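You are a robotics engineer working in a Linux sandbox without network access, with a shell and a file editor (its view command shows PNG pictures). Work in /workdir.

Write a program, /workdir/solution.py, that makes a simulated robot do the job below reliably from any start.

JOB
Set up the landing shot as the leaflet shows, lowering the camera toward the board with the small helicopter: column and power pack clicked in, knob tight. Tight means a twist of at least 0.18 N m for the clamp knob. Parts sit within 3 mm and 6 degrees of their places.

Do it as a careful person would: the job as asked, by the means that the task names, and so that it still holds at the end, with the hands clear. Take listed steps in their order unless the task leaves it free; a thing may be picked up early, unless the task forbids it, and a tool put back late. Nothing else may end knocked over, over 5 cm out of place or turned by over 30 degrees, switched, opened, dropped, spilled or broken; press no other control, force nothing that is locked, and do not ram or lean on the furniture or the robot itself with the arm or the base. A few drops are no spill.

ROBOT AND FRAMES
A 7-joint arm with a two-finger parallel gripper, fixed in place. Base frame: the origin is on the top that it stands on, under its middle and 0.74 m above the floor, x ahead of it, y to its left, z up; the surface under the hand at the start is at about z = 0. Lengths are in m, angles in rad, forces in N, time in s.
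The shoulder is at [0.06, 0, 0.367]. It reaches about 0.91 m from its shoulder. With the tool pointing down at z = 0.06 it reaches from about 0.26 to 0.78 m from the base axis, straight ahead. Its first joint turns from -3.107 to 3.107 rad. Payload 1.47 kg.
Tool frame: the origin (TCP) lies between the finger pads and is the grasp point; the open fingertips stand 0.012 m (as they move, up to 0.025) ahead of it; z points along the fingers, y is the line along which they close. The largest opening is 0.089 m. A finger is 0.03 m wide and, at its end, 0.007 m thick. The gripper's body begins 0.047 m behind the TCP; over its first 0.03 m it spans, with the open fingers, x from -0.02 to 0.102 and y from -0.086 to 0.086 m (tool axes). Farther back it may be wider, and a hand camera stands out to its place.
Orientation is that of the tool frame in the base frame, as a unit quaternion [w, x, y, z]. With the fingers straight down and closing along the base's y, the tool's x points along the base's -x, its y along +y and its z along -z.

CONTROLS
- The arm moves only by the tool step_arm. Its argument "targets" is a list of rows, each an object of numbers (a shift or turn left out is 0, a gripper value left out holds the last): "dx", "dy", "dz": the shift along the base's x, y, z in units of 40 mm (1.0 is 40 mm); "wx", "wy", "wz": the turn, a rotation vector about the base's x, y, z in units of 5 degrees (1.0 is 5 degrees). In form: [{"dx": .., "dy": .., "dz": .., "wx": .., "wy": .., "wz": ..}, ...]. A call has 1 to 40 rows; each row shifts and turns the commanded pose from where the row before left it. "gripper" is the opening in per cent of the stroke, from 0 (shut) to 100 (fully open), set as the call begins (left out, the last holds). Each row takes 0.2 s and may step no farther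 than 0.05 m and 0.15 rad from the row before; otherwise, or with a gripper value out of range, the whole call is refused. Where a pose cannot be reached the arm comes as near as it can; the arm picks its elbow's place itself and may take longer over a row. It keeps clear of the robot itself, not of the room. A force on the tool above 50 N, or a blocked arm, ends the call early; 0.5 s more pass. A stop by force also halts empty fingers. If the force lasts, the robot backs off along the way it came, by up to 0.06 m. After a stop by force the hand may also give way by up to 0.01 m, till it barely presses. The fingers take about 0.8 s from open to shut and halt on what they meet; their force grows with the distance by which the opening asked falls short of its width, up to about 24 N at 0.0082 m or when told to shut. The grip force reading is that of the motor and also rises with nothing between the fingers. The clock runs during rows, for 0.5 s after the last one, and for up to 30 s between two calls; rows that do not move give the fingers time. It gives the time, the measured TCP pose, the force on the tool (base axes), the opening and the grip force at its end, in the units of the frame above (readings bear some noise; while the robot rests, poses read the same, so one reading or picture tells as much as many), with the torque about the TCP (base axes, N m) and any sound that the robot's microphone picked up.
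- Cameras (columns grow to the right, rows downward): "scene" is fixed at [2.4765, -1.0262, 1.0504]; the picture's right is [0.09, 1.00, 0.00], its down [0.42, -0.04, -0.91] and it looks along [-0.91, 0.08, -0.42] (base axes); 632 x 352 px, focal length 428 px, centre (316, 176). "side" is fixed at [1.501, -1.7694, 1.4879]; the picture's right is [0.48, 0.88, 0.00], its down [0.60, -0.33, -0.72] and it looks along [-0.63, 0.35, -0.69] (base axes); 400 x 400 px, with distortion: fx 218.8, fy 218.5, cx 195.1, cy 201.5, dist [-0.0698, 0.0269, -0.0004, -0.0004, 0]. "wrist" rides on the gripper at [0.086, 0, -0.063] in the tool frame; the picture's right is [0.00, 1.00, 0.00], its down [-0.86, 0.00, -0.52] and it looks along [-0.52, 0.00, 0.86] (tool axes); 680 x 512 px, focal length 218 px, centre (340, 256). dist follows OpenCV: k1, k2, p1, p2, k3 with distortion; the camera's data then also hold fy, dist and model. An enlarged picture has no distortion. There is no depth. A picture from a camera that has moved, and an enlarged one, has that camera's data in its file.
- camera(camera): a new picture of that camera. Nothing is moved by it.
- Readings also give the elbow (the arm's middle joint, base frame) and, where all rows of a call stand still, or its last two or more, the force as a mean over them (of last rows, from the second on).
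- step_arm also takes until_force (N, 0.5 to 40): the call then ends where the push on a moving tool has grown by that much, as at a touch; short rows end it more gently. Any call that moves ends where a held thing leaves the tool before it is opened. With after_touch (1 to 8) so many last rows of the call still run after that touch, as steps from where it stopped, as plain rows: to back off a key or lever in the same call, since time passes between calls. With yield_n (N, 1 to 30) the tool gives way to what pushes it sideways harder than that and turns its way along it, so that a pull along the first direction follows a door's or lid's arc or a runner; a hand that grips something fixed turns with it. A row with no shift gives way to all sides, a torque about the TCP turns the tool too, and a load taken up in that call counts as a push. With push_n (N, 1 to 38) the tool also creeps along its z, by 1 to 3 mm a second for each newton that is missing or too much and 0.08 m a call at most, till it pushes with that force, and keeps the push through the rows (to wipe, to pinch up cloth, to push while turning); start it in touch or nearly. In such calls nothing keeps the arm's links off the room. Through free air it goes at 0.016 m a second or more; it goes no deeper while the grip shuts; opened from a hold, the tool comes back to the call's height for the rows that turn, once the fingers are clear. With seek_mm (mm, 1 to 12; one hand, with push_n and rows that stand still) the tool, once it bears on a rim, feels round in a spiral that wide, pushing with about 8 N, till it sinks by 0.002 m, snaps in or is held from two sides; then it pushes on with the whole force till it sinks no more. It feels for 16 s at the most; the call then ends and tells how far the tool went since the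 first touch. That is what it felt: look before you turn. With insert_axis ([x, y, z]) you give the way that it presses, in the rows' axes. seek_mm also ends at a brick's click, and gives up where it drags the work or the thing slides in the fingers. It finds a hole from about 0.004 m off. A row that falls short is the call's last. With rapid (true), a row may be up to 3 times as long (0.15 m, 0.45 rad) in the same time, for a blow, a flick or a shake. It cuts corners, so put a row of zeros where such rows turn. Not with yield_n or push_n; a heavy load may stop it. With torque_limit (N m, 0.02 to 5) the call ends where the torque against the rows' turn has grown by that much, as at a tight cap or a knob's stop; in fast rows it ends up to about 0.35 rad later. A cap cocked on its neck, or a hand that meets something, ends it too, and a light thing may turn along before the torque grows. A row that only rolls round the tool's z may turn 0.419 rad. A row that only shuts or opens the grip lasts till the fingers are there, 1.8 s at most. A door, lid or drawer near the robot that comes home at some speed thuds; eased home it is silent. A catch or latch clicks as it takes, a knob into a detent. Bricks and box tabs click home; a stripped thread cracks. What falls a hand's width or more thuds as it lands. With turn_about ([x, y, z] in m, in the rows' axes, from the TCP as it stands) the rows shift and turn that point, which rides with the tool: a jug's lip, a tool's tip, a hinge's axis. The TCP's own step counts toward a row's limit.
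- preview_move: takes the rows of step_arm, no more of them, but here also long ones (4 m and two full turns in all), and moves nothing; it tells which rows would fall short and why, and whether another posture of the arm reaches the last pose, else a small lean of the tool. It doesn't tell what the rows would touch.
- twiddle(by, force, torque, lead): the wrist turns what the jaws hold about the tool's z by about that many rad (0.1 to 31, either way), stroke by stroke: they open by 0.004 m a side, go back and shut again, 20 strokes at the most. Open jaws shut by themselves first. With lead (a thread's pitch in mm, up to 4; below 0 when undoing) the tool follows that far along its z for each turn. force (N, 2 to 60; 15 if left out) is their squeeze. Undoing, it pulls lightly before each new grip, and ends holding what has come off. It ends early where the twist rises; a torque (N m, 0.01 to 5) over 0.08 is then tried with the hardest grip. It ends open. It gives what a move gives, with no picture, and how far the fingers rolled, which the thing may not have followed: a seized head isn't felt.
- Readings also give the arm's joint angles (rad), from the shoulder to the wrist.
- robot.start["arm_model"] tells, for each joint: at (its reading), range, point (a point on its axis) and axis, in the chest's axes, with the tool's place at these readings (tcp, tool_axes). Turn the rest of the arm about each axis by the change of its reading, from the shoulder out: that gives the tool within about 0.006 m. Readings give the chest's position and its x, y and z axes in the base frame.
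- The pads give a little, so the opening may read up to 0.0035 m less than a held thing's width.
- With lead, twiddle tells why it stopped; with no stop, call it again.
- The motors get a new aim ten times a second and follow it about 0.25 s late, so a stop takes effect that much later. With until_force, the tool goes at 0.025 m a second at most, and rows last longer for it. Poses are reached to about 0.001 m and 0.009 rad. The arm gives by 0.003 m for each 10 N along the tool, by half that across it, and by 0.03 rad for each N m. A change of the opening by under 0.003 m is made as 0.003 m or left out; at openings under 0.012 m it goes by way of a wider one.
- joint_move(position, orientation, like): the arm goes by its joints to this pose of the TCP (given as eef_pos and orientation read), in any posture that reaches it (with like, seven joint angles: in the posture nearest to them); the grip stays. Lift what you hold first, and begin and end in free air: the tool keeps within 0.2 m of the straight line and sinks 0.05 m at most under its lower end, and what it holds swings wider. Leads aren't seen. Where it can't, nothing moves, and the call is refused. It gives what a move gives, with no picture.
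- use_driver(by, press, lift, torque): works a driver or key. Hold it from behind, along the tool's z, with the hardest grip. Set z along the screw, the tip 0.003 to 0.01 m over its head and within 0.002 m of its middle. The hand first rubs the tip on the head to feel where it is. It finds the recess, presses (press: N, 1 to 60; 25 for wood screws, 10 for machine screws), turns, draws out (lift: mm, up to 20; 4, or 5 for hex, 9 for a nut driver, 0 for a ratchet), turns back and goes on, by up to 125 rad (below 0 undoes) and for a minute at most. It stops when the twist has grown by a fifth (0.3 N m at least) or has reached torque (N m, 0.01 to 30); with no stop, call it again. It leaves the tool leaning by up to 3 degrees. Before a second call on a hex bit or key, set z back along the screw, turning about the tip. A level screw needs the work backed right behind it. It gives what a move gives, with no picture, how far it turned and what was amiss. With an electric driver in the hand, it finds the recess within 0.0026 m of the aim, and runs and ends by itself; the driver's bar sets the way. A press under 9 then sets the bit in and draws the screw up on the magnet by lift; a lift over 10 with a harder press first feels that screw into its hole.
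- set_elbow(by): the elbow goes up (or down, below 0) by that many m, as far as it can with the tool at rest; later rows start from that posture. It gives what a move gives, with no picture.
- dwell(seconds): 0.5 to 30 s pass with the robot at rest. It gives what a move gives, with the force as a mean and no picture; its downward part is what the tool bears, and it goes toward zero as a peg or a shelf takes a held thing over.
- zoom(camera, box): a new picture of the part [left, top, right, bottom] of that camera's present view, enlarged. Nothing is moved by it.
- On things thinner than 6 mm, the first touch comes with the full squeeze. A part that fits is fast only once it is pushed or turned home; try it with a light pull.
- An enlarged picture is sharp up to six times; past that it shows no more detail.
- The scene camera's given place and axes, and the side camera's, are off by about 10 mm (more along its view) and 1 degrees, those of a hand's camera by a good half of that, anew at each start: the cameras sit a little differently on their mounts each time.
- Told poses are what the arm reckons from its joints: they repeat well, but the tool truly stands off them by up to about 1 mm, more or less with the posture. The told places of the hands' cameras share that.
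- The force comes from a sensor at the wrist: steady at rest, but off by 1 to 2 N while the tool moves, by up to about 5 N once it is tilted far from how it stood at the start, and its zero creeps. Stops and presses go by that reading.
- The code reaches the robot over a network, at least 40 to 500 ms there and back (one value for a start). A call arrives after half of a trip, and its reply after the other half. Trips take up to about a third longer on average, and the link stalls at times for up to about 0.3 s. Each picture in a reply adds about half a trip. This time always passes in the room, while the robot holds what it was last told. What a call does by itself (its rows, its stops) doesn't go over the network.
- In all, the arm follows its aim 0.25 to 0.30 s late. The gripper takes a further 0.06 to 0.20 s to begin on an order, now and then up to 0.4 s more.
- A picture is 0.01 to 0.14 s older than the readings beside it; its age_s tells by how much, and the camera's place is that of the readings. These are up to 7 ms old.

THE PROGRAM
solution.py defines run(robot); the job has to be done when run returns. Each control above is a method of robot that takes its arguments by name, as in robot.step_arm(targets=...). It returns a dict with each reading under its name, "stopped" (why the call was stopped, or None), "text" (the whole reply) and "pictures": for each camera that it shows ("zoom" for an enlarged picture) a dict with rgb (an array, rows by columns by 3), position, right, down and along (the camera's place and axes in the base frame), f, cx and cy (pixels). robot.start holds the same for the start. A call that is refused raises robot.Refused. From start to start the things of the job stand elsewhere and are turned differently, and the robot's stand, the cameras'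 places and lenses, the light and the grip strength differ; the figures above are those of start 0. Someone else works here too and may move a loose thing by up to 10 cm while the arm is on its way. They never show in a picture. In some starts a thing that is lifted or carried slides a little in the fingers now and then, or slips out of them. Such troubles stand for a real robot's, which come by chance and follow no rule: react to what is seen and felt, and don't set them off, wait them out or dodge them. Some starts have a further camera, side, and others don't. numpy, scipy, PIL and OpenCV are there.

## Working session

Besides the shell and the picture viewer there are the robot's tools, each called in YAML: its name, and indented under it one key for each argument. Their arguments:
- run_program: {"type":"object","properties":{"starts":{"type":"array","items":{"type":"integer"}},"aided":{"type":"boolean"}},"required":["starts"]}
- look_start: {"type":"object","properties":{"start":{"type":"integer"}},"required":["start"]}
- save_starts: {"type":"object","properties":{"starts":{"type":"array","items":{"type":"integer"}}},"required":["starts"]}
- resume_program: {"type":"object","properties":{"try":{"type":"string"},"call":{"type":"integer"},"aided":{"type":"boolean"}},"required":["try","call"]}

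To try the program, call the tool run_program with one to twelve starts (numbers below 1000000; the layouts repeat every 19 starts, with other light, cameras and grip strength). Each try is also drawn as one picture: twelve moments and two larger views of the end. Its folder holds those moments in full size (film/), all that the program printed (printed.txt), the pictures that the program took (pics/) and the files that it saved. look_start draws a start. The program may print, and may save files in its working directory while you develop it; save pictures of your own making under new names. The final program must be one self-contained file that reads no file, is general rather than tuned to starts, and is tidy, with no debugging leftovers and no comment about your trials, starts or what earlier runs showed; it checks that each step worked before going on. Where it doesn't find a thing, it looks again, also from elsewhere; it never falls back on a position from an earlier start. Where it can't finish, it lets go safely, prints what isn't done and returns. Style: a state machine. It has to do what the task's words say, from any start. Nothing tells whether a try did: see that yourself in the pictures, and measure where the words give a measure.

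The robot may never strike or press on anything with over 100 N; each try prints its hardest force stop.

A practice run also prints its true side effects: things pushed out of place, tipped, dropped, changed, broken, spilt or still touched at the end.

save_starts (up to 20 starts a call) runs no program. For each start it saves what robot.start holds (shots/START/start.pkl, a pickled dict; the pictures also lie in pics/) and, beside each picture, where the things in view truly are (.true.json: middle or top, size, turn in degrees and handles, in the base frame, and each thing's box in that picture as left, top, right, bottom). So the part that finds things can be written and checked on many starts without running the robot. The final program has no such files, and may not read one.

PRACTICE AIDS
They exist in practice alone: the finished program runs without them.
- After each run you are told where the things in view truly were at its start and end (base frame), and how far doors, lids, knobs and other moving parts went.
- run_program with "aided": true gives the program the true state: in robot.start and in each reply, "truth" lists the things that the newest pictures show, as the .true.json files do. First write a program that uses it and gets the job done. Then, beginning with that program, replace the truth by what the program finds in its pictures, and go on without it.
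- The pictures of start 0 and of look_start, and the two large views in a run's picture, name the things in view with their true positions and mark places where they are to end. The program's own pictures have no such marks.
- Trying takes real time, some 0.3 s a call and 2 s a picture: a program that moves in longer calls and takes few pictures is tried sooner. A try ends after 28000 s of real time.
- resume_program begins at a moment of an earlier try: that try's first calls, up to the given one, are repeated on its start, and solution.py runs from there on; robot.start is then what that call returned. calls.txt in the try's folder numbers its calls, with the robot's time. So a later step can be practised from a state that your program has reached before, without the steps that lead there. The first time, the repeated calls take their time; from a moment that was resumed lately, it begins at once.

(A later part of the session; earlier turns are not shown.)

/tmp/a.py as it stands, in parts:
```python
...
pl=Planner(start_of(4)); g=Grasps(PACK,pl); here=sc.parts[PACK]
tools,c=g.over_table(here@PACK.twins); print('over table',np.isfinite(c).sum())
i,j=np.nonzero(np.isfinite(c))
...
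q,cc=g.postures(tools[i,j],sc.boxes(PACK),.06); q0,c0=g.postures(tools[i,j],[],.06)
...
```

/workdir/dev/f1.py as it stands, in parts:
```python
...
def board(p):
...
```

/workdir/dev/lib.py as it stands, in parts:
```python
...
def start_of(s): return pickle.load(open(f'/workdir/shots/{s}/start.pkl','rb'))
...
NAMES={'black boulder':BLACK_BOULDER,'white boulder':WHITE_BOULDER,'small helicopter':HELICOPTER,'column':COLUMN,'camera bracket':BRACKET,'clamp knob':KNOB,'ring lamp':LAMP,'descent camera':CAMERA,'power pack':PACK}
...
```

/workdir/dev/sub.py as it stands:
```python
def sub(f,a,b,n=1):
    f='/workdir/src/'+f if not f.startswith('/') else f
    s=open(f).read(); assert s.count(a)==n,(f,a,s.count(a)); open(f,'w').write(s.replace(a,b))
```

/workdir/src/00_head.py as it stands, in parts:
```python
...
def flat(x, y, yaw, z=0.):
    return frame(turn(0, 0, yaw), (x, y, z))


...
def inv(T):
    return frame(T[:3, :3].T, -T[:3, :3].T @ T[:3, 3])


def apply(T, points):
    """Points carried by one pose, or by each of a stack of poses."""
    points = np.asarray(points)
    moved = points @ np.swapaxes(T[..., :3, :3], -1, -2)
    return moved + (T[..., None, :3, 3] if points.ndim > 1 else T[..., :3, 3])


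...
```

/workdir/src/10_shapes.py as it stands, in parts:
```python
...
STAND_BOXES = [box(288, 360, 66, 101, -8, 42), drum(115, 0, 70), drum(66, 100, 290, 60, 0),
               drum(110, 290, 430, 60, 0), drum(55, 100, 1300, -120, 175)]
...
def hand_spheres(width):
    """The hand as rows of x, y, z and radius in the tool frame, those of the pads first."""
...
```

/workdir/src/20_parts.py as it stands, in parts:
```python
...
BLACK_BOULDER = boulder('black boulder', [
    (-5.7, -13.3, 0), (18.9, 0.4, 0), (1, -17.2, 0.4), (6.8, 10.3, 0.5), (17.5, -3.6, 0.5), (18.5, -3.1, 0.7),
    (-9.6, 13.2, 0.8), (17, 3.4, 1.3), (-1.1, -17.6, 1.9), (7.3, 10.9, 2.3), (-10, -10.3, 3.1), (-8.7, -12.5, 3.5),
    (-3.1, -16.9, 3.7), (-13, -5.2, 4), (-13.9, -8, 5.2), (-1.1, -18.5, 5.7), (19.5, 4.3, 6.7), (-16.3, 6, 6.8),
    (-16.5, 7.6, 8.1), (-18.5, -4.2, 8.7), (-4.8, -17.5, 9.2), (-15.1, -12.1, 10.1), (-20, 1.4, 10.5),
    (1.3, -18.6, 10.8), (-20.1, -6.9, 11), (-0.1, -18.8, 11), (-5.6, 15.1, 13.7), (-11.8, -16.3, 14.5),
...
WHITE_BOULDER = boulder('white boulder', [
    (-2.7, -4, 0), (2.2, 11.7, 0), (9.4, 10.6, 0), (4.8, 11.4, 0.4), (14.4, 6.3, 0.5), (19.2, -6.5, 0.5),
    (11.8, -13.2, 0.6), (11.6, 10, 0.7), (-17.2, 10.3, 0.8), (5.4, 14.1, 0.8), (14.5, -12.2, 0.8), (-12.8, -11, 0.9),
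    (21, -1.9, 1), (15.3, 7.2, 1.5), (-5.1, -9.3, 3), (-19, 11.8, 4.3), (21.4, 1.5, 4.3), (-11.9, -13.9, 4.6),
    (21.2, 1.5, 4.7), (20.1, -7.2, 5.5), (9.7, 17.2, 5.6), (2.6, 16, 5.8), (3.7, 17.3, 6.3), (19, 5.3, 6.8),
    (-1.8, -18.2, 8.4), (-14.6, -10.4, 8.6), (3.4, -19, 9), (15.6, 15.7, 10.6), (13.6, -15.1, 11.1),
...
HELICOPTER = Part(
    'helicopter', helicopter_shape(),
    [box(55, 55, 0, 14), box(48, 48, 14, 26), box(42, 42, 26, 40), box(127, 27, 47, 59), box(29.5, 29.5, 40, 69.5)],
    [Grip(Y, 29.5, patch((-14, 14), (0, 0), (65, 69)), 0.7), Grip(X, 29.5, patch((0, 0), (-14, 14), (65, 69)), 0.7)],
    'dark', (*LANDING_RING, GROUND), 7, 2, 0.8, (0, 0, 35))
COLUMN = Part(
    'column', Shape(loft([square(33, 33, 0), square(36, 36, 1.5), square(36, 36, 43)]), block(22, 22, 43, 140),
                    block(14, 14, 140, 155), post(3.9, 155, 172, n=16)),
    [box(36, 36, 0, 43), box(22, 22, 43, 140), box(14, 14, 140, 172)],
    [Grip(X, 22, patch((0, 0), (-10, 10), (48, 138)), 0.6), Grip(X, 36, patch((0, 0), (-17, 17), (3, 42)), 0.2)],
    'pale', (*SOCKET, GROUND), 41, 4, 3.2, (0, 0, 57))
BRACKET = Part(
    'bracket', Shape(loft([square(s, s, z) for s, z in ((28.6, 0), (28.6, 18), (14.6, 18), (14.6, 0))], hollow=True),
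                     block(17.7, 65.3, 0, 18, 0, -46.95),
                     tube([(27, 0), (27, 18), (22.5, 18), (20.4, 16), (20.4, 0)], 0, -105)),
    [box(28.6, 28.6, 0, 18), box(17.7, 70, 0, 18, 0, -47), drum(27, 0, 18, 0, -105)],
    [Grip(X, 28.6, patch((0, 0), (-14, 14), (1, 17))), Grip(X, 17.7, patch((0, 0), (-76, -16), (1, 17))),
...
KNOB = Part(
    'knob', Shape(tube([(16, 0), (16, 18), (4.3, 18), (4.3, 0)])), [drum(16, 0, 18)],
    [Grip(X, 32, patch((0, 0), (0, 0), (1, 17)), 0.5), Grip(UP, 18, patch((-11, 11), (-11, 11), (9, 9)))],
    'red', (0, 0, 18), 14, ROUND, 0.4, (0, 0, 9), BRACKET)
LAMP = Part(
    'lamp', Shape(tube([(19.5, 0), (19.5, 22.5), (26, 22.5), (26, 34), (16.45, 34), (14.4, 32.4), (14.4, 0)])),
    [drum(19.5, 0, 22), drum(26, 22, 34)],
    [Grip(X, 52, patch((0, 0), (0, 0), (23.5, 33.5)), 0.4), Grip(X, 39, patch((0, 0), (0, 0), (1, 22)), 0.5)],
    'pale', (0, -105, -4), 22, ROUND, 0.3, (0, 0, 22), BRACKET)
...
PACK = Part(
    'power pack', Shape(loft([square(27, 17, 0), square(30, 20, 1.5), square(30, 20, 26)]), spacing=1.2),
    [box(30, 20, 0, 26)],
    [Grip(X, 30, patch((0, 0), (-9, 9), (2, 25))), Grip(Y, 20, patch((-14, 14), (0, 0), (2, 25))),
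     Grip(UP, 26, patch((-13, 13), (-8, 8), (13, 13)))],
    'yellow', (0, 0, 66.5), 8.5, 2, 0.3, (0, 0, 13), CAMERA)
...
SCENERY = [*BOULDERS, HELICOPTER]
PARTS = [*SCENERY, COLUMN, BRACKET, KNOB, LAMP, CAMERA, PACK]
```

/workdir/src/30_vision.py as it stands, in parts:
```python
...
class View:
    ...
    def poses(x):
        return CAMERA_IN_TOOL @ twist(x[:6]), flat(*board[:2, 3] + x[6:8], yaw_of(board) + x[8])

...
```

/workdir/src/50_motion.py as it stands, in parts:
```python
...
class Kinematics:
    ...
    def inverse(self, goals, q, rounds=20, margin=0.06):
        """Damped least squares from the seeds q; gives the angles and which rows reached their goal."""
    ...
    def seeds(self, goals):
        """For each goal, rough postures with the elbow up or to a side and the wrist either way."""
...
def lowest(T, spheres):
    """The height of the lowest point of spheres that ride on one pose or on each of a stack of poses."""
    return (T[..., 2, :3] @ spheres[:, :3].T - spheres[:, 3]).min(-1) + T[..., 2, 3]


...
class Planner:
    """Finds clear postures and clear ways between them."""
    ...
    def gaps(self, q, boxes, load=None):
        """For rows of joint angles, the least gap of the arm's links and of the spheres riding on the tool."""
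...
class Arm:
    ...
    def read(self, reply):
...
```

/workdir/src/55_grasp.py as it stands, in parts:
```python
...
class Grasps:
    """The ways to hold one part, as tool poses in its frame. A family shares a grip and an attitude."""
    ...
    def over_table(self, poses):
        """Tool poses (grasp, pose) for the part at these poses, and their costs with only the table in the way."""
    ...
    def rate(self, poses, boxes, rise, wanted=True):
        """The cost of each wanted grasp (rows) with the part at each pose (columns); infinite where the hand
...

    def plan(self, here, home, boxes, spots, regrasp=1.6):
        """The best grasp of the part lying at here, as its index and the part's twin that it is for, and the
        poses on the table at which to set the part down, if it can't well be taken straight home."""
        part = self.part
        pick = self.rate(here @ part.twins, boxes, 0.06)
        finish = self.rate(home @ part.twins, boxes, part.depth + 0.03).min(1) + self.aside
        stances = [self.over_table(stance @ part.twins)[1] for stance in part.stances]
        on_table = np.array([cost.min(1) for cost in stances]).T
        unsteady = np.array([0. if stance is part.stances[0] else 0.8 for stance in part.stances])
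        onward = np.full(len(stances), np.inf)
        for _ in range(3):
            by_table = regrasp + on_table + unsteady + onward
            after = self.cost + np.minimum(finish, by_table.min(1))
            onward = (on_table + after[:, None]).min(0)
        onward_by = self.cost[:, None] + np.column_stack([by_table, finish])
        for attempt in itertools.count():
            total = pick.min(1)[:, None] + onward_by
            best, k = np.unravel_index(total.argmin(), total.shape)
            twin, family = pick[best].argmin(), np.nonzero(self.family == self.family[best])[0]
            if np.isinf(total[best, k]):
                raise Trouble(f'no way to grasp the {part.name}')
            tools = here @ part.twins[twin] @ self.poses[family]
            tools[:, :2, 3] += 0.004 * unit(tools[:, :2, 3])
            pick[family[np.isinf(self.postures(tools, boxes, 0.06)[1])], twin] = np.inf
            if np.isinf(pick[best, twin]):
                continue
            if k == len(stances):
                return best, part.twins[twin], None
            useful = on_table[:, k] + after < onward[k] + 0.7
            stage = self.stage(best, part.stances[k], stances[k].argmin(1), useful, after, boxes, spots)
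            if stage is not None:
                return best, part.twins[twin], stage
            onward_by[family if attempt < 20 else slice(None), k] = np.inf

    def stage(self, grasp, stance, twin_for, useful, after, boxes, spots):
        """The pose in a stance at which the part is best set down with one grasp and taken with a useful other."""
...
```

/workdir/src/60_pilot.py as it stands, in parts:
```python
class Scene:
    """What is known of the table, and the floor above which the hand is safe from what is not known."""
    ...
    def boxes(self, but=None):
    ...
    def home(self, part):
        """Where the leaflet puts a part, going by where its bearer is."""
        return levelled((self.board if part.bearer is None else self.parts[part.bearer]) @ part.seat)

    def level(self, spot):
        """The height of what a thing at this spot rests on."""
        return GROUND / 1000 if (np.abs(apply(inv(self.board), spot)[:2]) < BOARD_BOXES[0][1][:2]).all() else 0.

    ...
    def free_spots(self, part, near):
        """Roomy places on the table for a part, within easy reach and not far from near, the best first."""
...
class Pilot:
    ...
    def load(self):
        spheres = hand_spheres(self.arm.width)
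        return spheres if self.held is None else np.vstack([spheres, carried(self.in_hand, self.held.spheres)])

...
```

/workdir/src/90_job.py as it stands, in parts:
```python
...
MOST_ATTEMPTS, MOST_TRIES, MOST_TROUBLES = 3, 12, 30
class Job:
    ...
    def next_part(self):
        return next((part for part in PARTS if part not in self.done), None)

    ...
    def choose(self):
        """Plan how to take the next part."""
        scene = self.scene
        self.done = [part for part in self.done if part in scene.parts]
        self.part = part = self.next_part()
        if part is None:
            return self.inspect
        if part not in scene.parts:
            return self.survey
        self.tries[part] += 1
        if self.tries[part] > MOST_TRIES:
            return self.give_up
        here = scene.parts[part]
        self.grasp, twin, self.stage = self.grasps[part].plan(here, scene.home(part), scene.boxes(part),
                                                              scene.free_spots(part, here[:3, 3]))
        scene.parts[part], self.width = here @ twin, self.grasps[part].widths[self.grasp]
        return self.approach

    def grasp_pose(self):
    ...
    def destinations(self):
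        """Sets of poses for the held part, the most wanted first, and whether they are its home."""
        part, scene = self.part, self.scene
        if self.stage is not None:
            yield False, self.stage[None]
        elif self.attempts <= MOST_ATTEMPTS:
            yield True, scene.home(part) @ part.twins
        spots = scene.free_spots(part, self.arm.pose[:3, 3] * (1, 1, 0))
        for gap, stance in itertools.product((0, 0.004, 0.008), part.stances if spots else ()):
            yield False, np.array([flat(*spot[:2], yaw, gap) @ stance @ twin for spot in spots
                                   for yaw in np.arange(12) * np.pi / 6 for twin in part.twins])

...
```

look_start:
  start: 4

```text
time_s: 0.0
eef_pos: [0.468, 0.2572, 0.2636]
orientation: [0.0, 0.0, 1.0, 0.0]
contact_force: [0.0, 0.0, 0.0]
ft_torque: [0.0, 0.0, 0.0]
width: 0.0887
finger_force: 0.0
joint angles: [0.161, 0.122, 0.415, 2.096, -0.061, 0.934, -2.532]
elbow: [0.1389, 0.0341, 0.6518]
chest position: [0.0, -0.0, 0.3671]
chest axes: [[1.0, -0.0004, 0.0], [0.0004, 1.0, 0.0], [0.0, 0.0, 1.0]]
pictures: runs/027_start4/pics/000_scene.png, runs/027_start4/pics/000_wrist.png, runs/027_start4/pics/000_side.png
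```

View /workdir/runs/027_start4/pics/000_wrist.png

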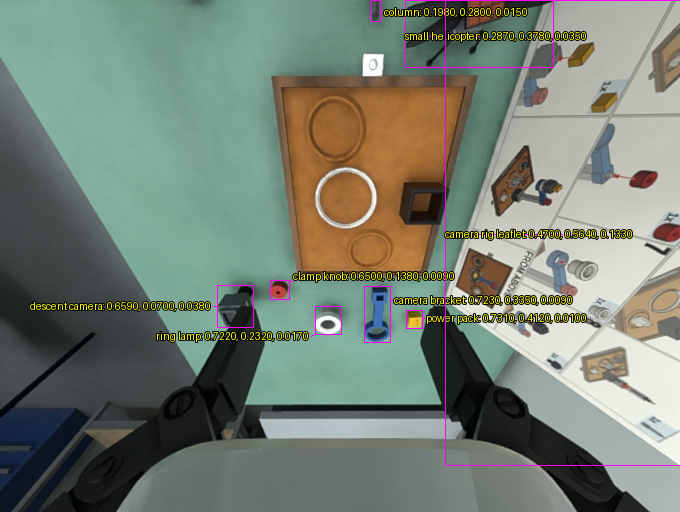

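```bash
cd /workdir && sed -n 85,134p src/10_shapes.py
```

```text
        self.middle = (self.v.min(0) + self.v.max(0)) / 2
        self.radius = norm(self.v - self.middle).max()


def box(sx, sy, z0, z1, x=0., y=0., rounded=False):
    """A box, given in mm, for keeping clear: its pose, its half sizes and whether it is a cylinder."""
    return shift(x / 1000, y / 1000, (z0 + z1) / 2000), np.array([sx, sy, z1 - z0]) / 2000, rounded


def drum(r, z0, z1, x=0., y=0.):
    return box(2 * r, 2 * r, z0, z1, x, y, rounded=True)


# ------------------------------------------------------- the fixed scenery
GROUND, FLOOR, SOCKET_TOP = 18., 19.5, 59.
SOCKET, LANDING_RING, BLACK_CRATER, WHITE_CRATER = (0, 75), (0, -30), (-87, -45), (87, 10)
CRATER = [(40.1, FLOOR), (34.6, 24.3), (32, 24.3), (28, FLOOR)]
BOARD_SOLIDS = [
    loft([square(280, 230, 0), square(280, 230, 23.9), square(260, 210, 23.9), square(260, 210, FLOOR)]),
    loft([square(s, s, z, *SOCKET) for s, z in
          ((48.2, FLOOR), (48.2, SOCKET_TOP), (41.2, SOCKET_TOP), (36.5, SOCKET_TOP - 2.3), (36.5, FLOOR))], True),
    tube([(44.2, FLOOR), (44.2, 25.1), (41.5, 25.1), (38.6, FLOOR)], *LANDING_RING),
    tube(CRATER, *BLACK_CRATER), tube(CRATER, *WHITE_CRATER),
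    block(22, 24, 0, 3, -151), block(22, 24, 0, 3, 151)]
BOARD, BOARD_CLOSE = Shape(*BOARD_SOLIDS, spacing=6.), Shape(*BOARD_SOLIDS, spacing=2.)
BOARD_BOXES = [box(280, 230, 0, 24.5), box(326, 24, 0, 7), box(48.2, 48.2, 0, SOCKET_TOP, *SOCKET)]

LEAFLET = Shape(turned(block(420, 1, 0, 297), -0.524, 0, 0, to=(0, -95, 7)), spacing=8.)
LEAFLET_BOXES = [(frame(turn(-0.524, 0, 0), (0, -0.004, 0.124)), np.array([0.214, 0.024, 0.155]), False),
                 box(430, 100, 0, 150, 0, 55)]
LEAFLET_USUALLY = shift(0, 0.248, 0)
WALL_BOXES = [box(4000, 1000, 0, 2000, 0, 860)]

STAND = Shape(block(288, 360, 68, 100, -8, 42), post(68, 100, 450, 60, 0, 12), post(115, 0, 68, 0, 0, 12), spacing=50.)
STAND_BOXES = [box(288, 360, 66, 101, -8, 42), drum(115, 0, 70), drum(66, 100, 290, 60, 0),
               drum(110, 290, 430, 60, 0), drum(55, 100, 1300, -120, 175)]


# ---------------------------------------------------------------- the hand
STROKE = 0.0888
PAD_SPHERES = 64
CAMERA_IN_TOOL = frame(np.column_stack([(0, 1, 0), unit(np.array([-0.856, 0, -0.517])),
                                        unit(np.array([-0.517, 0, 0.856]))]), (0.086, 0, -0.063))


def fingertip(width):
    """How far the fingertips stand ahead of the TCP at this opening."""
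    return np.sqrt(0.055 ** 2 - (width / 2 - 0.009) ** 2) - 0.0297
```

```bash
cd /workdir && cat >> /tmp/a.py <<'E'
print('---')
ok=np.nonzero(np.isfinite(c0)&(gap>.0015))[0]
names=['stand']*len(STAND_BOXES)+['board']*3+['wall']+['leaflet']*2+[p.name for p in sc.parts if p is not PACK for b in p.boxes]
for k in ok[::3]:
    T=tools[i[k],j[k]]
    S=pl.kin.seeds(T[None])[0]; S=np.vstack([S+np.array([a,0,-1.3*a,0,0,0,0]) for a in (0,.4,-.4,.8,-.8)]); q,good=pl.kin.inverse(T,S,60); q=q[good]
    G=np.array([pl.gaps(q,[b]) for b in sc.boxes(PACK)]); m=G.min(0).argmax()
    print(T[:3,3],T[:3,2],len(q),q[m].round(2),G.min(0).max().round(4),names[G[:,m].argmin()], 'first',G.min(0)[0].round(4))
E
python /tmp/a.py | sed -n '/---/,$p'
```

```text
---
[0.7132 0.4101 0.031 ] [ 0.4973  0.0523 -0.866 ] 15 [ 0.28  1.4   0.62  0.97 -1.36  0.68  1.21] -0.009 camera first -0.0166
[0.7228 0.4111 0.0343] [ 0.4973  0.0523 -0.866 ] 15 [ 0.3   1.42  0.63  0.9  -1.33  0.7   1.15] -0.0061 camera first -0.0134
[0.7301 0.4119 0.0316] [ 0.4973  0.0523 -0.866 ] 15 [ 0.32  1.46  0.63  0.82 -1.3   0.7   1.11] -0.0071 camera first -0.014
[0.7217 0.411  0.0334] [ 0.7032  0.0739 -0.7071] 15 [ 0.41  1.31  0.29  1.05 -1.64  0.47  1.71] -0.023 camera first -0.0242
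[0.7295 0.4118 0.0327] [ 0.7032  0.0739 -0.7071] 15 [ 0.41  1.34  0.31  1.   -1.62  0.48  1.66] -0.0227 camera first -0.025
[0.7132 0.4101 0.031 ] [ 0.4973  0.0523 -0.866 ] 15 [ 0.28  1.4   0.62  0.97 -1.36  0.68  1.21] -0.009 camera first -0.0166
[0.7228 0.4111 0.0343] [ 0.4973  0.0523 -0.866 ] 15 [ 0.3   1.42  0.63  0.9  -1.33  0.7   1.15] -0.0061 camera first -0.0134
[0.7301 0.4119 0.0316] [ 0.4973  0.0523 -0.866 ] 15 [ 0.32  1.46  0.63  0.82 -1.3   0.7   1.11] -0.0071 camera first -0.014
[0.7217 0.411  0.0334] [ 0.7032  0.0739 -0.7071] 15 [ 0.41  1.31  0.29  1.05 -1.64  0.47  1.71] -0.023 camera first -0.0242
[0.7295 0.4118 0.0327] [ 0.7032  0.0739 -0.7071] 15 [ 0.41  1.34  0.31  1.   -1.62  0.48  1.66] -0.0227 camera first -0.025
```

```bash
cd /workdir && cat > /tmp/e.py <<'E'
exec(open('/workdir/dev/sub.py').read())
sub('60_pilot.py','''    def level(self, spot):''','''    def at_turn_of(self, part):
        """The scene as it will be once the parts before this one are in their places."""
        scene = copy.copy(self)
        scene.parts = dict(self.parts)
        for earlier in PARTS[:PARTS.index(part)]:
            scene.parts[earlier] = scene.home(earlier)
        return scene

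    def level(self, spot):''')
E
python /tmp/e.py; cat > /tmp/a.py <<'E'
exec(open('/workdir/dev/lib.py').read())
LAY=pickle.load(open('/workdir/dev/layouts.pkl','rb'))
pl=Planner(start_of(0)); GR={p:Grasps(p,pl) for p in PARTS[3:]}
for s in map(int,sys.argv[1:]):
    sc=Scene(); sc.board=LAY[s]['board']; sc.leaflet=LAY[s]['leaflet']; sc.parts={NAMES[n]:T for n,T in LAY[s]['parts'].items()}
    sc=sc.at_turn_of(COLUMN); out='%2d'%s; t=time.time()
    for p in PARTS[4:]:
        if p not in sc.parts: continue
        g=GR[p]; f=lambda S:(g.rate(sc.parts[p]@p.twins,S.boxes(p),.06).min(1)+g.cost).min()
        out+=' %s %.2f>%.2f'%(p.name[:3],f(sc),f(sc.at_turn_of(p)))
    print(out,round(time.time()-t,1),flush=True)
E
(python /tmp/a.py 0 1 2 3 4 5 6 7 8 9 > /tmp/t5a.txt 2>&1 & python /tmp/a.py 10 11 12 13 14 15 16 17 18 > /tmp/t5b.txt 2>&1; wait; cat /tmp/t5a.txt /tmp/t5b.txt)
```

```text
 0 bra 1.02>1.02 kno 0.26>0.26 lam 0.03>0.03 cam 0.44>0.44 pow 0.25>0.53 5.0
 1 bra 0.56>0.56 kno 0.92>0.92 lam 0.08>0.08 cam 0.33>0.33 pow 0.25>0.25 5.9
 2 bra 1.40>1.40 kno 0.26>0.26 lam 0.03>0.03 cam 0.31>0.31 pow 0.30>0.72 9.8
 3 bra 0.26>0.26 kno 0.54>0.54 lam 0.03>0.03 cam 0.28>0.28 pow 0.82>0.82 4.5
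 4 bra 0.80>0.80 kno 0.26>0.26 lam 0.08>0.08 cam 0.26>0.26 pow 1.11>inf 5.5
 5 bra 1.74>2.29 kno 0.41>0.41 lam 1.06>1.21 cam 0.27>0.27 pow 0.25>0.25 7.2
 6 bra 0.58>0.58 kno 0.26>0.26 lam 0.08>0.08 cam 1.45>1.21 pow 0.30>0.30 5.2
 7 bra 0.89>0.97 kno 0.26>0.26 lam 0.03>0.03 cam 0.66>0.66 pow 0.51>0.51 4.4
 8 bra 1.51>1.54 kno 0.26>0.26 lam 0.03>0.03 cam 0.76>0.57 pow 0.35>0.35 5.2
 9 bra 0.26>0.26 kno 1.00>1.00 lam 0.08>0.08 cam 0.38>0.57 pow 1.34>0.81 5.8
10 bra 0.26>0.26 kno 0.54>0.54 lam 0.73>1.27 cam 1.47>1.47 pow 0.25>0.25 4.9
11 bra 1.04>1.04 kno 0.56>0.56 lam 0.08>0.08 cam 0.52>0.52 pow 0.84>0.84 8.6
12 bra 0.82>0.82 lam 0.54>0.54 cam 0.33>0.33 3.0
13 bra 1.11>1.11 kno 0.26>0.26 lam 0.08>0.08 cam 0.28>0.28 pow 0.73>0.73 7.9
14 bra 0.26>0.26 kno 0.26>0.26 lam 0.08>0.08 cam 0.38>0.38 pow 0.50>0.50 6.2
15 bra 1.22>1.22 kno 0.38>0.38 lam 0.03>0.03 cam 0.27>0.27 pow 1.00>1.00 6.9
16 bra 0.56>0.56 kno 0.54>0.54 lam 0.22>0.22 cam 0.29>0.29 pow 0.73>0.73 6.1
17 bra 0.83>0.83 kno 0.26>0.26 lam 0.03>0.03 cam 0.55>0.55 pow 0.25>0.25 5.3
18 bra 0.73>0.73 kno 0.76>0.86 lam 0.08>0.08 cam 0.53>0.53 pow 0.54>0.54 5.6
```

```bash
cd /workdir && cat > /tmp/e.py <<'E'
exec(open('/workdir/dev/sub.py').read())
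f='55_grasp.py'
sub(f,'''    def plan(self, here, home, boxes, spots, regrasp=1.6):
        """The best grasp of the part lying at here, as its index and the part's twin that it is for, and the
        poses on the table at which to set the part down, if it can't well be taken straight home."""
        part = self.part
        pick = self.rate(here @ part.twins, boxes, 0.06)
        finish = self.rate(home @ part.twins, boxes, part.depth + 0.03).min(1) + self.aside
''','''    def least_cost(self, scene):
        """The cost of the easiest grasp of the part where it lies."""
        part = self.part
        return (self.rate(scene.parts[part] @ part.twins, scene.boxes(part), 0.06).min(1) + self.cost).min()

    def plan(self, scene, early=False, regrasp=1.6):
        """The best grasp of the part, as its index and the part's twin that it is for, and the pose on the
        table at which to set the part down, if it is taken early or can't well be taken straight home."""
        part, then = self.part, scene.at_turn_of(self.part) if early else scene
        here, boxes = scene.parts[part], scene.boxes(part)
        pick = self.rate(here @ part.twins, boxes, 0.06)
        finish = self.rate(then.home(part) @ part.twins, then.boxes(part), part.depth + 0.03).min(1) + self.aside
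''')
sub(f,'''np.column_stack([by_table, finish])
''','''np.column_stack([by_table, finish + (np.inf if early else 0)])
        spots, in_the_way = scene.free_spots(part, here[:3, 3]), boxes + then.boxes(part) * early
''')
sub(f,'useful, after, boxes, spots)\n            if stage','useful, after, in_the_way, spots)\n            if stage')
f='90_job.py'
sub(f,'''        self.tries[part] += 1
''','''        if part not in SCENERY and not self.tries[part]:
            self.part = part = next(filter(self.is_hemmed_in, PARTS[PARTS.index(part) + 1:]), part)
        self.tries[part] += 1
''')
sub(f,'''        here = scene.parts[part]
        self.grasp, twin, self.stage = self.grasps[part].plan(here, scene.home(part), scene.boxes(part),
                                                              scene.free_spots(part, here[:3, 3]))
        scene.parts[part], self.width = here @ twin, self.grasps[part].widths[self.grasp]
        return self.approach
''','''        self.grasp, twin, self.stage = self.grasps[part].plan(scene, part is not self.next_part())
        scene.parts[part], self.width = scene.parts[part] @ twin, self.grasps[part].widths[self.grasp]
        return self.approach

    def is_hemmed_in(self, part):
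        """Whether a later part should be moved now, as the rig would be in the way of getting it."""
        scene, cost = self.scene, self.grasps[part].least_cost
        return part in scene.parts and self.tries[part] < 4 and cost(scene.at_turn_of(part)) > cost(scene) + 1
''')
sub(f,"elif self.attempts <= MOST_ATTEMPTS:","elif part is self.next_part() and self.attempts <= MOST_ATTEMPTS:")
E
python /tmp/e.py; cat > dev/t5.py <<'E'
exec(open('/workdir/dev/lib.py').read())
LAY=pickle.load(open('/workdir/dev/layouts.pkl','rb'))
pl=Planner(start_of(0)); GR={p:Grasps(p,pl) for p in PARTS}
lean=lambda T:round(np.degrees(np.arccos(np.clip(-T[2,2],-1,1))))
def scene_of(s):
    sc=Scene(); sc.board=LAY[s]['board']; sc.leaflet=LAY[s]['leaflet']; sc.parts={NAMES[n]:T for n,T in LAY[s]['parts'].items()}
    loc=apply(inv(sc.board),sc.spots); sc.is_table=(loc[:,1]>-.42)&(loc[:,1]<.33)&(np.abs(loc[:,0])<.55); return sc
def chain(sc,p,early=False):
    out=''
    for k in range(6):
        here=sc.parts[p]
        try: i,tw,stage=GR[p].plan(sc,early)
        except Trouble: return out+' FAIL'
        G=GR[p].poses[i]
        out+=' %d>%d'%(lean(here@tw@G),lean((sc.home(p) if stage is None else stage)@G))
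        if stage is None: return out
        sc.parts[p]=stage; out+='*'
        if early: return out+str(stage[:2,3].round(2))
    return out+' LOOP'
if sys.argv[0].endswith('t5.py'):
  for s in [int(a) for a in sys.argv[1:]] or range(19):
    sc=scene_of(s); out='%2d'%s; t=time.time()
    for n,p in enumerate(PARTS):
        if p is COLUMN:
            for l in PARTS[4:]:
                if l in sc.parts and GR[l].least_cost(sc.at_turn_of(l))>GR[l].least_cost(sc)+1: out+=' EARLY '+l.name[:3]+chain(sc,l,True)+'|'
        if p in sc.parts: out+=' '+p.name[:3]+chain(sc,p)+'|'
        sc.parts[p]=sc.home(p)
    print(out,round(time.time()-t),flush=True)
E
cat > dev/t7.py <<'E'
exec(open('/workdir/dev/t5.py').read())
for p in PARTS:
    if not any(a in p.name for a in sys.argv[1:]): continue
    for k,st in enumerate(p.stances):
        out='%s st%d up%s'%(p.name,k,st[2,:3].round(2)); t=time.time()
        for yaw in (0.3,2.4):
            sc=scene_of(1).at_turn_of(p); sp=sc.free_spots(p,sc.board[:3,3])[0]
            sc.parts[p]=flat(*sp[:2],yaw)@st; out+=' |'+chain(sc,p)
        print(out,round(time.time()-t),flush=True)
E
(python dev/t5.py 4; python dev/t7.py heli col bra kno lam cam pow) > /tmp/t5a.txt 2>&1 & timeout 560 python dev/t7.py boulder > /tmp/t5b.txt 2>&1; wait; cat /tmp/t5a.txt /tmp/t5b.txt
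```

```text
 4 bla 15>15| whi 30>30| hel 0>0| EARLY pow 30>30*[0.46 0.07]| col 49>45| bra 0>0| kno 0>0| lam 0>0| cam 0>0| pow 0>90| 32
helicopter st0 up[0. 0. 1.] | 0>0 | 0>0 1
helicopter st1 up[ 0.    0.98 -0.19] | 11>90 | 11>90 1
helicopter st2 up[-0.  0. -1.] | FAIL | FAIL 1
helicopter st3 up[-0.81  0.    0.58] | 9>45 | 24>30 1
column st0 up[0. 0. 1.] | 45>45 | 45>45 2
column st1 up[-1.    0.   -0.07] | 49>45 | 34>60 1
column st2 up[-0.  0. -1.] | 75>11* 49>45 | 75>11* 49>45 5
bracket st0 up[0. 0. 1.] | 0>0 | 0>0 2
bracket st1 up[-0.  0. -1.] | 30>60* 45>45 | 30>60* 45>45 8
bracket st2 up[-0.99 -0.11  0.  ] | FAIL | FAIL 2
bracket st3 up[ 0.99 -0.11  0.  ] | FAIL | FAIL 2
bracket st4 up[ 0. -1.  0.] | 45>45 | 45>45 3
knob st0 up[0. 0. 1.] | 0>0 | 0>0 19
knob st1 up[-0.  0. -1.] | FAIL | FAIL 19
knob st2 up[-0.77  0.63  0.  ] | FAIL | FAIL 21
lamp st0 up[0. 0. 1.] | 0>0 | 0>0 7
lamp st1 up[-0.  0. -1.] | FAIL | FAIL 5
lamp st2 up[0.09 0.96 0.28] | 16>60 | 44>30 5
camera st0 up[0. 0. 1.] | 0>0 | 0>0 2
camera st1 up[-0.  0. -1.] | 30>60* 30>60 | 30>60* 30>60 6
camera st2 up[-1.  0.  0.] | 30>60 | 30>60 2
camera st3 up[0. 1. 0.] | 45>45 | 45>45 2
camera st4 up[ 0.64 -0.64  0.41] | 47>30 | 47>30 2
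camera st5 up[0.64 0.64 0.41] | 47>30 | 47>30 2
power pack st0 up[0. 0. 1.] | 0>0 | 0>0 3
power pack st1 up[0. 1. 0.] | 0>90 | 0>90 3
power pack st2 up[-0.  0. -1.] | 30>60* 0>90 | 30>60* 0>90 7
power pack st3 up[1. 0. 0.] | 0>90 | 0>90 2
black boulder st0 up[ 0.01 -0.04  1.  ] | 2>0 | 2>0 4
black boulder st1 up[ 0.27  0.25 -0.93] | FAIL | FAIL 3
black boulder st2 up[-0.63  0.77  0.13] | 38>47* 2>0 | 38>47* 2>0 18
black boulder st3 up[-0.15 -0.95  0.27] | 17>60 | 17>60 3
black boulder st4 up[0.15 0.99 0.03] | 45>47* 2>0 | 30>62* 2>0 18
black boulder st5 up[ 0.63 -0.78 -0.01] | 15>41* 17>60 | 28>26* 17>60 11
black boulder st6 up[0.52 0.78 0.36] | 25>45 | 27>45 3
black boulder st7 up[-0.98  0.18 -0.  ] | 0>0* 30>61* 2>0 | 30>61* 2>0 22
white boulder st0 up[-0.02  0.02  1.  ] | 2>0 | 2>0 2
white boulder st1 up[-0.94 -0.08 -0.32] | 24>53* 47>30 | 24>53* 47>30 11
white boulder st2 up[-0.04 -0.95 -0.31] | FAIL | FAIL 2
white boulder st3 up[ 0.43  0.79 -0.45] | 12>54* 47>30 | 24>40* 47>30 10
white boulder st4 up[ 0.14 -0.84  0.53] | FAIL | FAIL 2
white boulder st5 up[0.08 0.77 0.63] | 26>30 | 51>0 3
white boulder st6 up[-0.15 -0.28 -0.95] | 15>56* 39>38* 47>30 | 36>27* 39>38* 47>30 17
white boulder st7 up[ 0.57  0.54 -0.62] | 12>24* 24>40* 47>30 | 12>24* 24>40* 47>30 16
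white boulder st8 up[0.97 0.24 0.03] | 25>51* 51>0 | 37>37* 51>0 9
white boulder st9 up[-0.39  0.9   0.22] | 47>30 | 33>44* 2>0 7
```

```bash
cd /workdir && cat src/40_detect.py; sed -n '/^def fit/,$p' src/30_vision.py
```

```text
# ---------------------------------------------------------- finding things
def patches(mask):
    """The pixels (column, row) of each connected patch of a mask, the largest first."""
    count, labels, stats, _ = cv2.connectedComponentsWithStats(mask.astype(np.uint8))
    for label in 1 + np.argsort(-stats[1:, cv2.CC_STAT_AREA]):
        if stats[label, cv2.CC_STAT_AREA] >= 16:
            yield np.argwhere(labels == label)[:, ::-1]


def thinned(mask, size):
    return cv2.morphologyEx(mask.astype(np.uint8), cv2.MORPH_OPEN, np.ones((size, size), np.uint8)) > 0


def sweep(shape, stance, arc, view, spot, reach, others=(), colour=None, step=0.003, keep=3):
    """Slide a shape in a stance about a spot and turn it through an arc; gives the distinct poses in
    which its edges best meet those in the view, and among them those next to its colour."""
    scale = min(1., 1.6 * view.pixel_size(spot) / step)
    small = cv2.resize(view.smooth, None, fx=scale, fy=scale, interpolation=cv2.INTER_AREA)
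    small = 2 * small - small.mean(2, keepdims=True)
    across, down = (cv2.Sobel(small, cv2.CV_32F, *order) / 8 for order in ((1, 0), (0, 1)))
    total = (across ** 2 + down ** 2).mean(2) + 0.03 ** 2
    maps = np.array([(((np.cos(a) * across + np.sin(a) * down) ** 2).mean(2) / total) ** 2
                     for a in np.arange(8) * np.pi / 8])
    if colour is not None:
        near = cv2.resize(view.colours[colour].astype(np.float32), small.shape[1::-1], interpolation=cv2.INTER_AREA)
        maps *= 0.35 + 0.65 * cv2.dilate(near, np.ones((3, 3), np.uint8))
    maps = np.pad(maps, ((0, 0), (1, 1), (1, 1)))
    line = np.arange(-round(reach / step), round(reach / step) + 1) * step
    slides, found = np.array(list(itertools.product(line, line))), []
    for yaw in np.linspace(0, arc, max(1, round(arc * shape.radius / (1.5 * step))), endpoint=False):
        T = flat(*spot[:2], yaw, spot[2]) @ stance
        idx = view.visible_edges(shape, T, others)
        idx = idx[::1 + len(idx) // 130]
        if len(idx) > 15:
            points = apply(T, shape.points[idx])
            uv = view.project(points)
            tangent = view.project(points + 1e-4 * shape.along[idx] @ T[:3, :3].T) - uv
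            bins = np.round(np.arctan2(-tangent[:, 0], tangent[:, 1]) * 8 / np.pi).astype(int) % 8
            rates = np.stack([view.project(points + 0.01 * axis) - uv for axis in np.eye(3)[:2]], 1) / 0.01
            cells = np.clip(scale * (uv[:, None] + slides @ rates + 0.5) + 1, 0, np.array(small.shape[1::-1]) + 1)
            score = maps[bins[:, None], cells[..., 1].astype(int), cells[..., 0].astype(int)].mean(0)
            found.append((score.max(), shift(*slides[score.argmax()], 0) @ T))
    best = []
    for _, T in sorted(found, key=lambda entry: -entry[0]):
        if len(best) < keep and all(norm(rotation_between(T, other)) > 0.4 for other in best):
            best.append(T)
    return best


def find_board(view):
    """The middle of the largest sand-coloured patch within reach, and the board's pose if it shows well."""
    for pixels in itertools.islice(patches(thinned(view.colours['sand'], 3)), 4):
        (x, y), (a, b), angle = cv2.minAreaRect(view.on_level(pixels, FLOOR / 1000)[:, :2].astype(np.float32))
        if np.hypot(x, y) < 1 and 0.08 < min(a, b) and max(a, b) < 0.45:
            spot = np.array([x, y, 0.])
            return spot, place_board(view, spot)
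    return None, None


def place_board(view, spot):
    """The board's pose as it appears in a view, or None."""
    fits = [fit(BOARD, T, [view], np.array([0.02] * 3 + [0.03] * 3), 0.015)
            for T in sweep(BOARD, np.eye(4), 2 * np.pi, view, spot, 0.05, step=0.008)]
    pose, support = max(fits, key=lambda found: found[1], default=(None, 0))
    return pose if support > 0.62 else None


def place_leaflet(view, board):
    """The leaflet's pose behind the board, or None."""
    usual = board @ LEAFLET_USUALLY
    guesses = sweep(LEAFLET, flat(0, 0, yaw_of(usual) - 0.5), 1., view, usual[:3, 3], 0.16, colour='pale', step=0.008)
    fits = [fit(LEAFLET, T, [view], on_table(0.02, 0.1), 0.02, blur=0.001) for T in guesses]
    pose, support = max(fits, key=lambda found: found[1], default=(None, 0))
    return pose if support > 0.62 else None


def label_contrast(view, T):
    """How much darker the place of the power pack's label is than the plain strip under it."""
    if apply(inv(T), view.pose[:3, 3])[1] > -0.04:
        return 0.
    shades = []
    for low in (14, 4):
        uv = view.project(apply(T, np.array(patch((-10, 10), (-10, -10), (low, low + 8))) / 1000))
        shade = cv2.remap(view.smooth[..., 0], uv[None].astype(np.float32), None, cv2.INTER_LINEAR)
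        shades.append(np.percentile(shade, 90) - shade.mean())
    return float(np.clip(4 * (shades[0] - shades[1]), -0.3, 0.3))


def likeness(part, T, view, others):
    """How well the pixels of a part's colour fill its outline and end at it, from 0 to 1."""
    rim = max(2, int(0.004 / view.pixel_size(T[:3, 3])))
    inside, masked = view.outline([(part.shape, T)]), view.outline([view.hand], 2)
    around = view.outline([(part.shape, T)], rim) & ~inside & ~masked & ~view.outline(others, rim // 2)
    inside &= ~masked
    if inside.sum() < 20:
        return 0.
    own = view.colours[part.colour]
    return min(1., own[inside].mean() / 0.35) * (1 - own[around].sum() / max(around.sum(), 1))


def rating(part, T, support, view, others):
    label = max(label_contrast(view, T @ twin) for twin in part.twins) if part is PACK else 0.
    return support * likeness(part, T, view, others) + label


def locate(part, view, spot, reach, others, stances):
    """The likeliest pose of a part that rests near a spot in one of these stances, and its rating."""
    best = (None, 0.)
    for stance in stances:
        level = abs(stance[2, 2]) > 0.999
        sigma = on_table(0.005, 0.2) + (0 if level else np.array([0, 0, 0.0005, 0.01, 0.01, 0]))
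        arc = 2 * np.pi / (part.folds if level else 1)
        for guess in sweep(part.shape, stance, arc, view, spot, reach, others, part.colour, keep=4):
            T, support = fit(part.shape, guess, [view], sigma, 0.005, others, blur=part.blur)
            rated = rating(part, T, support, view, others) + 0.06 * (stance is part.stances[0])
            if rated > best[1]:
                best = (T, rated)
    return best


def has_left(part, T, view, others):
    """Whether a view shows mostly bare ground and few of a part's edges where it is thought to be."""
    inside = view.outline([(part.shape, T)])
    shown = inside & ~view.outline([view.hand] + [body for body in others if body[0] is not BOARD], 2)
    if not view.contains(view.project(apply(T, part.shape.v))).all() or shown.sum() < max(40, 0.7 * inside.sum()):
        return False
    return ((view.colours['table'] | view.colours['sand'])[shown].mean() > 0.6
            and fit(part.shape, T, [view], on_table(0.002, 0.03), 0.003, others, blur=part.blur)[1] < 0.45)


def strangers(view, bodies, colour):
    """Spots where a patch of this colour lies on the table or the board, and none of the bodies accounts for it."""
    known = view.outline([view.hand], 4) | view.outline([body for body in bodies if body[0] is not BOARD], 2)
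    ground = view.colours['table'] | view.colours['sand']
    board = view.outline([body for body in bodies if body[0] is BOARD], 2)
    for pixels in patches(thinned(view.colours[colour] & ~known & ~(board & (colour in ('pale', 'dark'))), 3)):
        spots = view.on_level(pixels, 0.02)
        (left, top), (right, bottom) = np.maximum(pixels.min(0) - 14, 0), pixels.max(0) + 14
        if (0.018 < norm(np.ptp(spots, axis=0)) < 0.3 and norm(spots.mean(0)) < 1.05
                and ground[top:bottom, left:right].mean() > 0.25):
            yield spots.mean(0) * [1, 1, 0]
def fit(shape, guess, views, sigma, slack, others=(), pivot=None, blur=0.00015):
    """Move a shape from its guessed pose onto the edges in the views.

    sigma is the prior spread of the three shifts and turns about the pivot frame (by default the
    shape's middle, with the base's axes), slack how far off an edge may be at first and blur how
    true the shape is. Gives the pose and the share of the shape's edges that were found.
    """
    if pivot is None:
        pivot = shift(*apply(guess, shape.middle))
    rest, x, sigma = inv(pivot) @ guess, np.zeros(6), np.maximum(sigma, 1e-6)
    support, T = 0., guess
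    sizes = [max(view.pixel_size(apply(guess, shape.middle)), 1e-5) for view in views]
    for stage in np.geomspace(slack, min(slack, 4 * blur), 5):
        J, D, W, S = [], [], [], []
        nudged = np.array([pivot @ twist(x + step) @ rest for step in np.vstack([np.zeros(6), 1e-5 * np.eye(6)])])
        for view, size in zip(views, sizes):
            idx = view.visible_edges(shape, T, others)
            if len(idx):
                reach = int(np.clip(stage / size, 4, 60))
                normal, places, weights = view.edge_matches(shape, T, idx, reach)
                across = (view.project(apply(nudged, shape.points[idx])) * normal).sum(2)
                J.append((across[1:] - across[0]).T / 1e-5)
                D.append(places - across[0][:, None])
                W.append(weights)
                S.append(np.tile([reach / 2, max(0.8, reach / 6, blur / size)], (len(idx), 1)))
        if sum(map(len, J)) < 12:
            return guess, 0.
        J, D, W, S = map(np.vstack, (J, D, W, S))
        step = np.zeros(6)
        for mix in np.linspace(0, 1, 8):
            spread = S[:, :1] ** (1 - mix) * S[:, 1:] ** mix
            d = D - (J @ step)[:, None]
            near = W * np.exp(-0.5 * (d / spread) ** 2)
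            w = near / (near.sum(1, keepdims=True) + 0.1) * W / (3 * S[:, 1:]) ** 2
            H = J.T @ (J * w.sum(1, keepdims=True)) + np.diag(sigma ** -2.)
            step += np.linalg.solve(H, J.T @ (w * d).sum(1) - (x + step) / sigma ** 2)
        x += step
        T = pivot @ twist(x) @ rest
        support = (W * np.exp(-0.25 * (d / spread) ** 2)).max(1).mean()
    return T, float(support)


def on_table(spread, yaw_spread):
    """The prior of a thing that can slide and turn, but not rise or tilt."""
    return np.array([spread, spread, 0.0003, 0.001, 0.001, yaw_spread])


def calibrate(views, seen, board):
    """The camera's pose in the tool, the board's pose and how far the views of the board disagree with both."""
    corners = BOARD.v[:16]
    wanted = [apply(inv(view.pose) @ T, corners) for view, T in zip(views, seen)]

    def poses(x):
        return CAMERA_IN_TOOL @ twist(x[:6]), flat(*board[:2, 3] + x[6:8], yaw_of(board) + x[8])

    def misses(x):
        mount, T = poses(x)
        gaps = [apply(inv(view.tool @ mount) @ T, corners) - want for view, want in zip(views, wanted)]
        return np.r_[np.ravel(gaps), 0.02 * x[:6]]

    best = least_squares(misses, np.zeros(9), x_scale=0.01)
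    return *poses(best.x), np.sqrt(np.mean(best.fun ** 2))
```

```bash
cd /workdir && cat > /tmp/a.py <<'E'
exec(open('/workdir/dev/t5.py').read())
for p in (KNOB,LAMP,BRACKET,HELICOPTER,BLACK_BOULDER,WHITE_BOULDER):
    g=GR[p]; on=np.array([g.over_table(st@p.twins)[1].min(1) for st in p.stances]).T
    ok=np.isfinite(on); print(p.name,ok.sum(0)); print((ok[:,:,None]&ok[:,None]).sum(0))
E
python /tmp/a.py
```

```text
knob [  31   31 1642]
[[  31    0    0]
 [   0   31    0]
 [   0    0 1642]]
lamp [245  63 405]
[[245   0  99]
 [  0  63   0]
 [ 99   0 405]]
bracket [ 350  348    0    0 2386]
[[ 350    0    0    0  106]
 [   0  348    0    0  109]
 [   0    0    0    0    0]
 [   0    0    0    0    0]
 [ 106  109    0    0 2386]]
helicopter [236   4   0 261]
[[236   0   0 236]
 [  0   4   0   2]
 [  0   0   0   0]
 [236   2   0 261]]
black boulder [1928    0  408  464 1103  708 1300  439]
[[1928    0    8   10    9    2   94    4]
 [   0    0    0    0    0    0    0    0]
 [   8    0  408    0   68    0   14    0]
 [  10    0    0  464    0   77    0    0]
 [   9    0   68    0 1103    0  459    0]
 [   2    0    0   77    0  708    0    0]
 [  94    0   14    0  459    0 1300    0]
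 [   4    0    0    0    0    0    0  439]]
white boulder [ 538  392  164   81  406 1510  249    8  491 1470]
[[ 538    0    0    0    0   57    0    0    0   20]
 [   0  392    0    0    0    0   11    0    0    8]
 [   0    0  164    0   68    0    1    0    0    0]
 [   0    0    0   81    0    3    0    6    0   21]
 [   0    0   68    0  406    0    0    0    3    0]
 [  57    0    0    3    0 1510    0    0   10  611]
 [   0   11    1    0    0    0  249    0    0    0]
 [   0    0    0    6    0    0    0    8    0    0]
 [   0    0    0    0    3   10    0    0  491    0]
 [  20    8    0   21    0  611    0    0    0 1470]]
```

```bash
cd /workdir && cat > /tmp/a.py <<'E'
exec(open('/workdir/dev/t5.py').read())
for p in (KNOB,LAMP):
    g=GR[p]; on=np.array([g.over_table(st@p.twins)[1].min(1) for st in p.stances]).T
    ok=np.isfinite(on); ang=np.round(np.degrees(np.arctan2(g.poses[:,0,2],-g.poses[:,2,2]))).astype(int)
    for k in range(3): print(p.name,k,collections.Counter(zip((g.widths[ok[:,k]]*1000).round().astype(int).tolist(),ang[ok[:,k]].tolist())))
g=GR[KNOB]; ang=np.round(np.degrees(np.arctan2(g.poses[:,0,2],-g.poses[:,2,2]))).astype(int)
for a in (45,-45):
    s=(ang==a)&(g.widths>.03); print(a,s.sum(),(1000*lowest(g.poses[s],hand_spheres(.032))).round(1))
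E
python /tmp/a.py | cut -c1-900
```

```text
knob 0 Counter({(32, 0): 31})
knob 1 Counter({(32, 180): 31})
knob 2 Counter({(18, 90): 744, (18, -90): 744, (32, 0): 77, (32, 180): 77})
lamp 0 Counter({(52, 0): 245})
lamp 1 Counter({(39, 180): 53, (52, 180): 10})
lamp 2 Counter({(52, 0): 255, (52, 180): 124, (39, 0): 15, (39, 180): 11})
45 0 []
-45 0 []
```

```bash
cd /workdir && sed -i 's/g.poses\[:,0,2\]/g.poses[:,1,2]/g' /tmp/a.py && python /tmp/a.py | cut -c1-900
```

```text
knob 0 Counter({(32, 0): 9, (32, 15): 5, (32, -15): 5, (32, 30): 4, (32, 45): 3, (32, -30): 3, (32, 60): 2})
knob 1 Counter({(32, 180): 9, (32, 165): 5, (32, -165): 5, (32, -150): 4, (32, 150): 3, (32, -135): 3, (32, -120): 2})
knob 2 Counter({(18, 90): 744, (18, -90): 682, (18, 180): 62, (32, 90): 18, (32, -90): 18, (32, 105): 13, (32, -75): 13, (32, 75): 12, (32, -105): 12, (32, 120): 10, (32, -60): 10, (32, 60): 9, (32, -120): 9, (32, 150): 8, (32, -30): 8, (32, 135): 7, (32, -45): 7})
lamp 0 Counter({(52, 0): 39, (52, 15): 35, (52, -15): 35, (52, 30): 33, (52, 45): 33, (52, -30): 33, (52, 60): 28, (52, -45): 9})
lamp 1 Counter({(39, 180): 12, (39, -165): 9, (39, 165): 8, (52, 180): 6, (39, 135): 5, (39, 150): 5, (39, -150): 5, (39, -135): 5, (39, -120): 4, (52, 150): 1, (52, 165): 1, (52, -165): 1, (52, -150): 1})
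lamp 2 Counter({(52, 75): 32, (52, -75): 32, (52, 60): 28, (52, 90): 28, (52, -90): 28, (52, -60): 28, (52, 45): 25, (52, -45): 25, (52, 105): 24, (52, 120): 24, (52, -105): 24, (52, -30): 23, (52, -15): 23, (52, 135): 20, (52, 30): 11, (39, 75): 5, (39, 90): 5, (39, -90): 5, (39, -75): 5, (52, -120): 4, (39, 105): 3, (39, -105): 3})
45 38 [-12.5 -13.9 -15.3 -16.7 -18.2 -19.6 -21.  -22.4 -23.8 -25.2 -26.6 -28.1  -6.1  -7.6  -4.   -5.4  -6.8  -8.3  -9.7 -11.1 -12.5 -13.9 -15.3 -16.7   0.9  -0.5   4.5   3.1   1.6   0.2  -1.2  -2.6  -4.
  -5.4  -6.8  -8.3  -9.7 -11.1]
-45 38 [ -7.4  -8.8 -10.2 -11.6 -13.  -14.4 -15.9 -17.3 -18.7 -20.1 -21.5 -22.9 -10.9 -14.4 -15.9 -17.3 -18.7 -20.1 -21.5 -22.9 -24.3 -25.8 -27.2 -28.6 -18.  -19.4 -24.3 -25.8 -27.2 -28.6 -30.  -31.4 -32.8
 -34.2 -35.7 -37.1 -38.5 -39.9]
```

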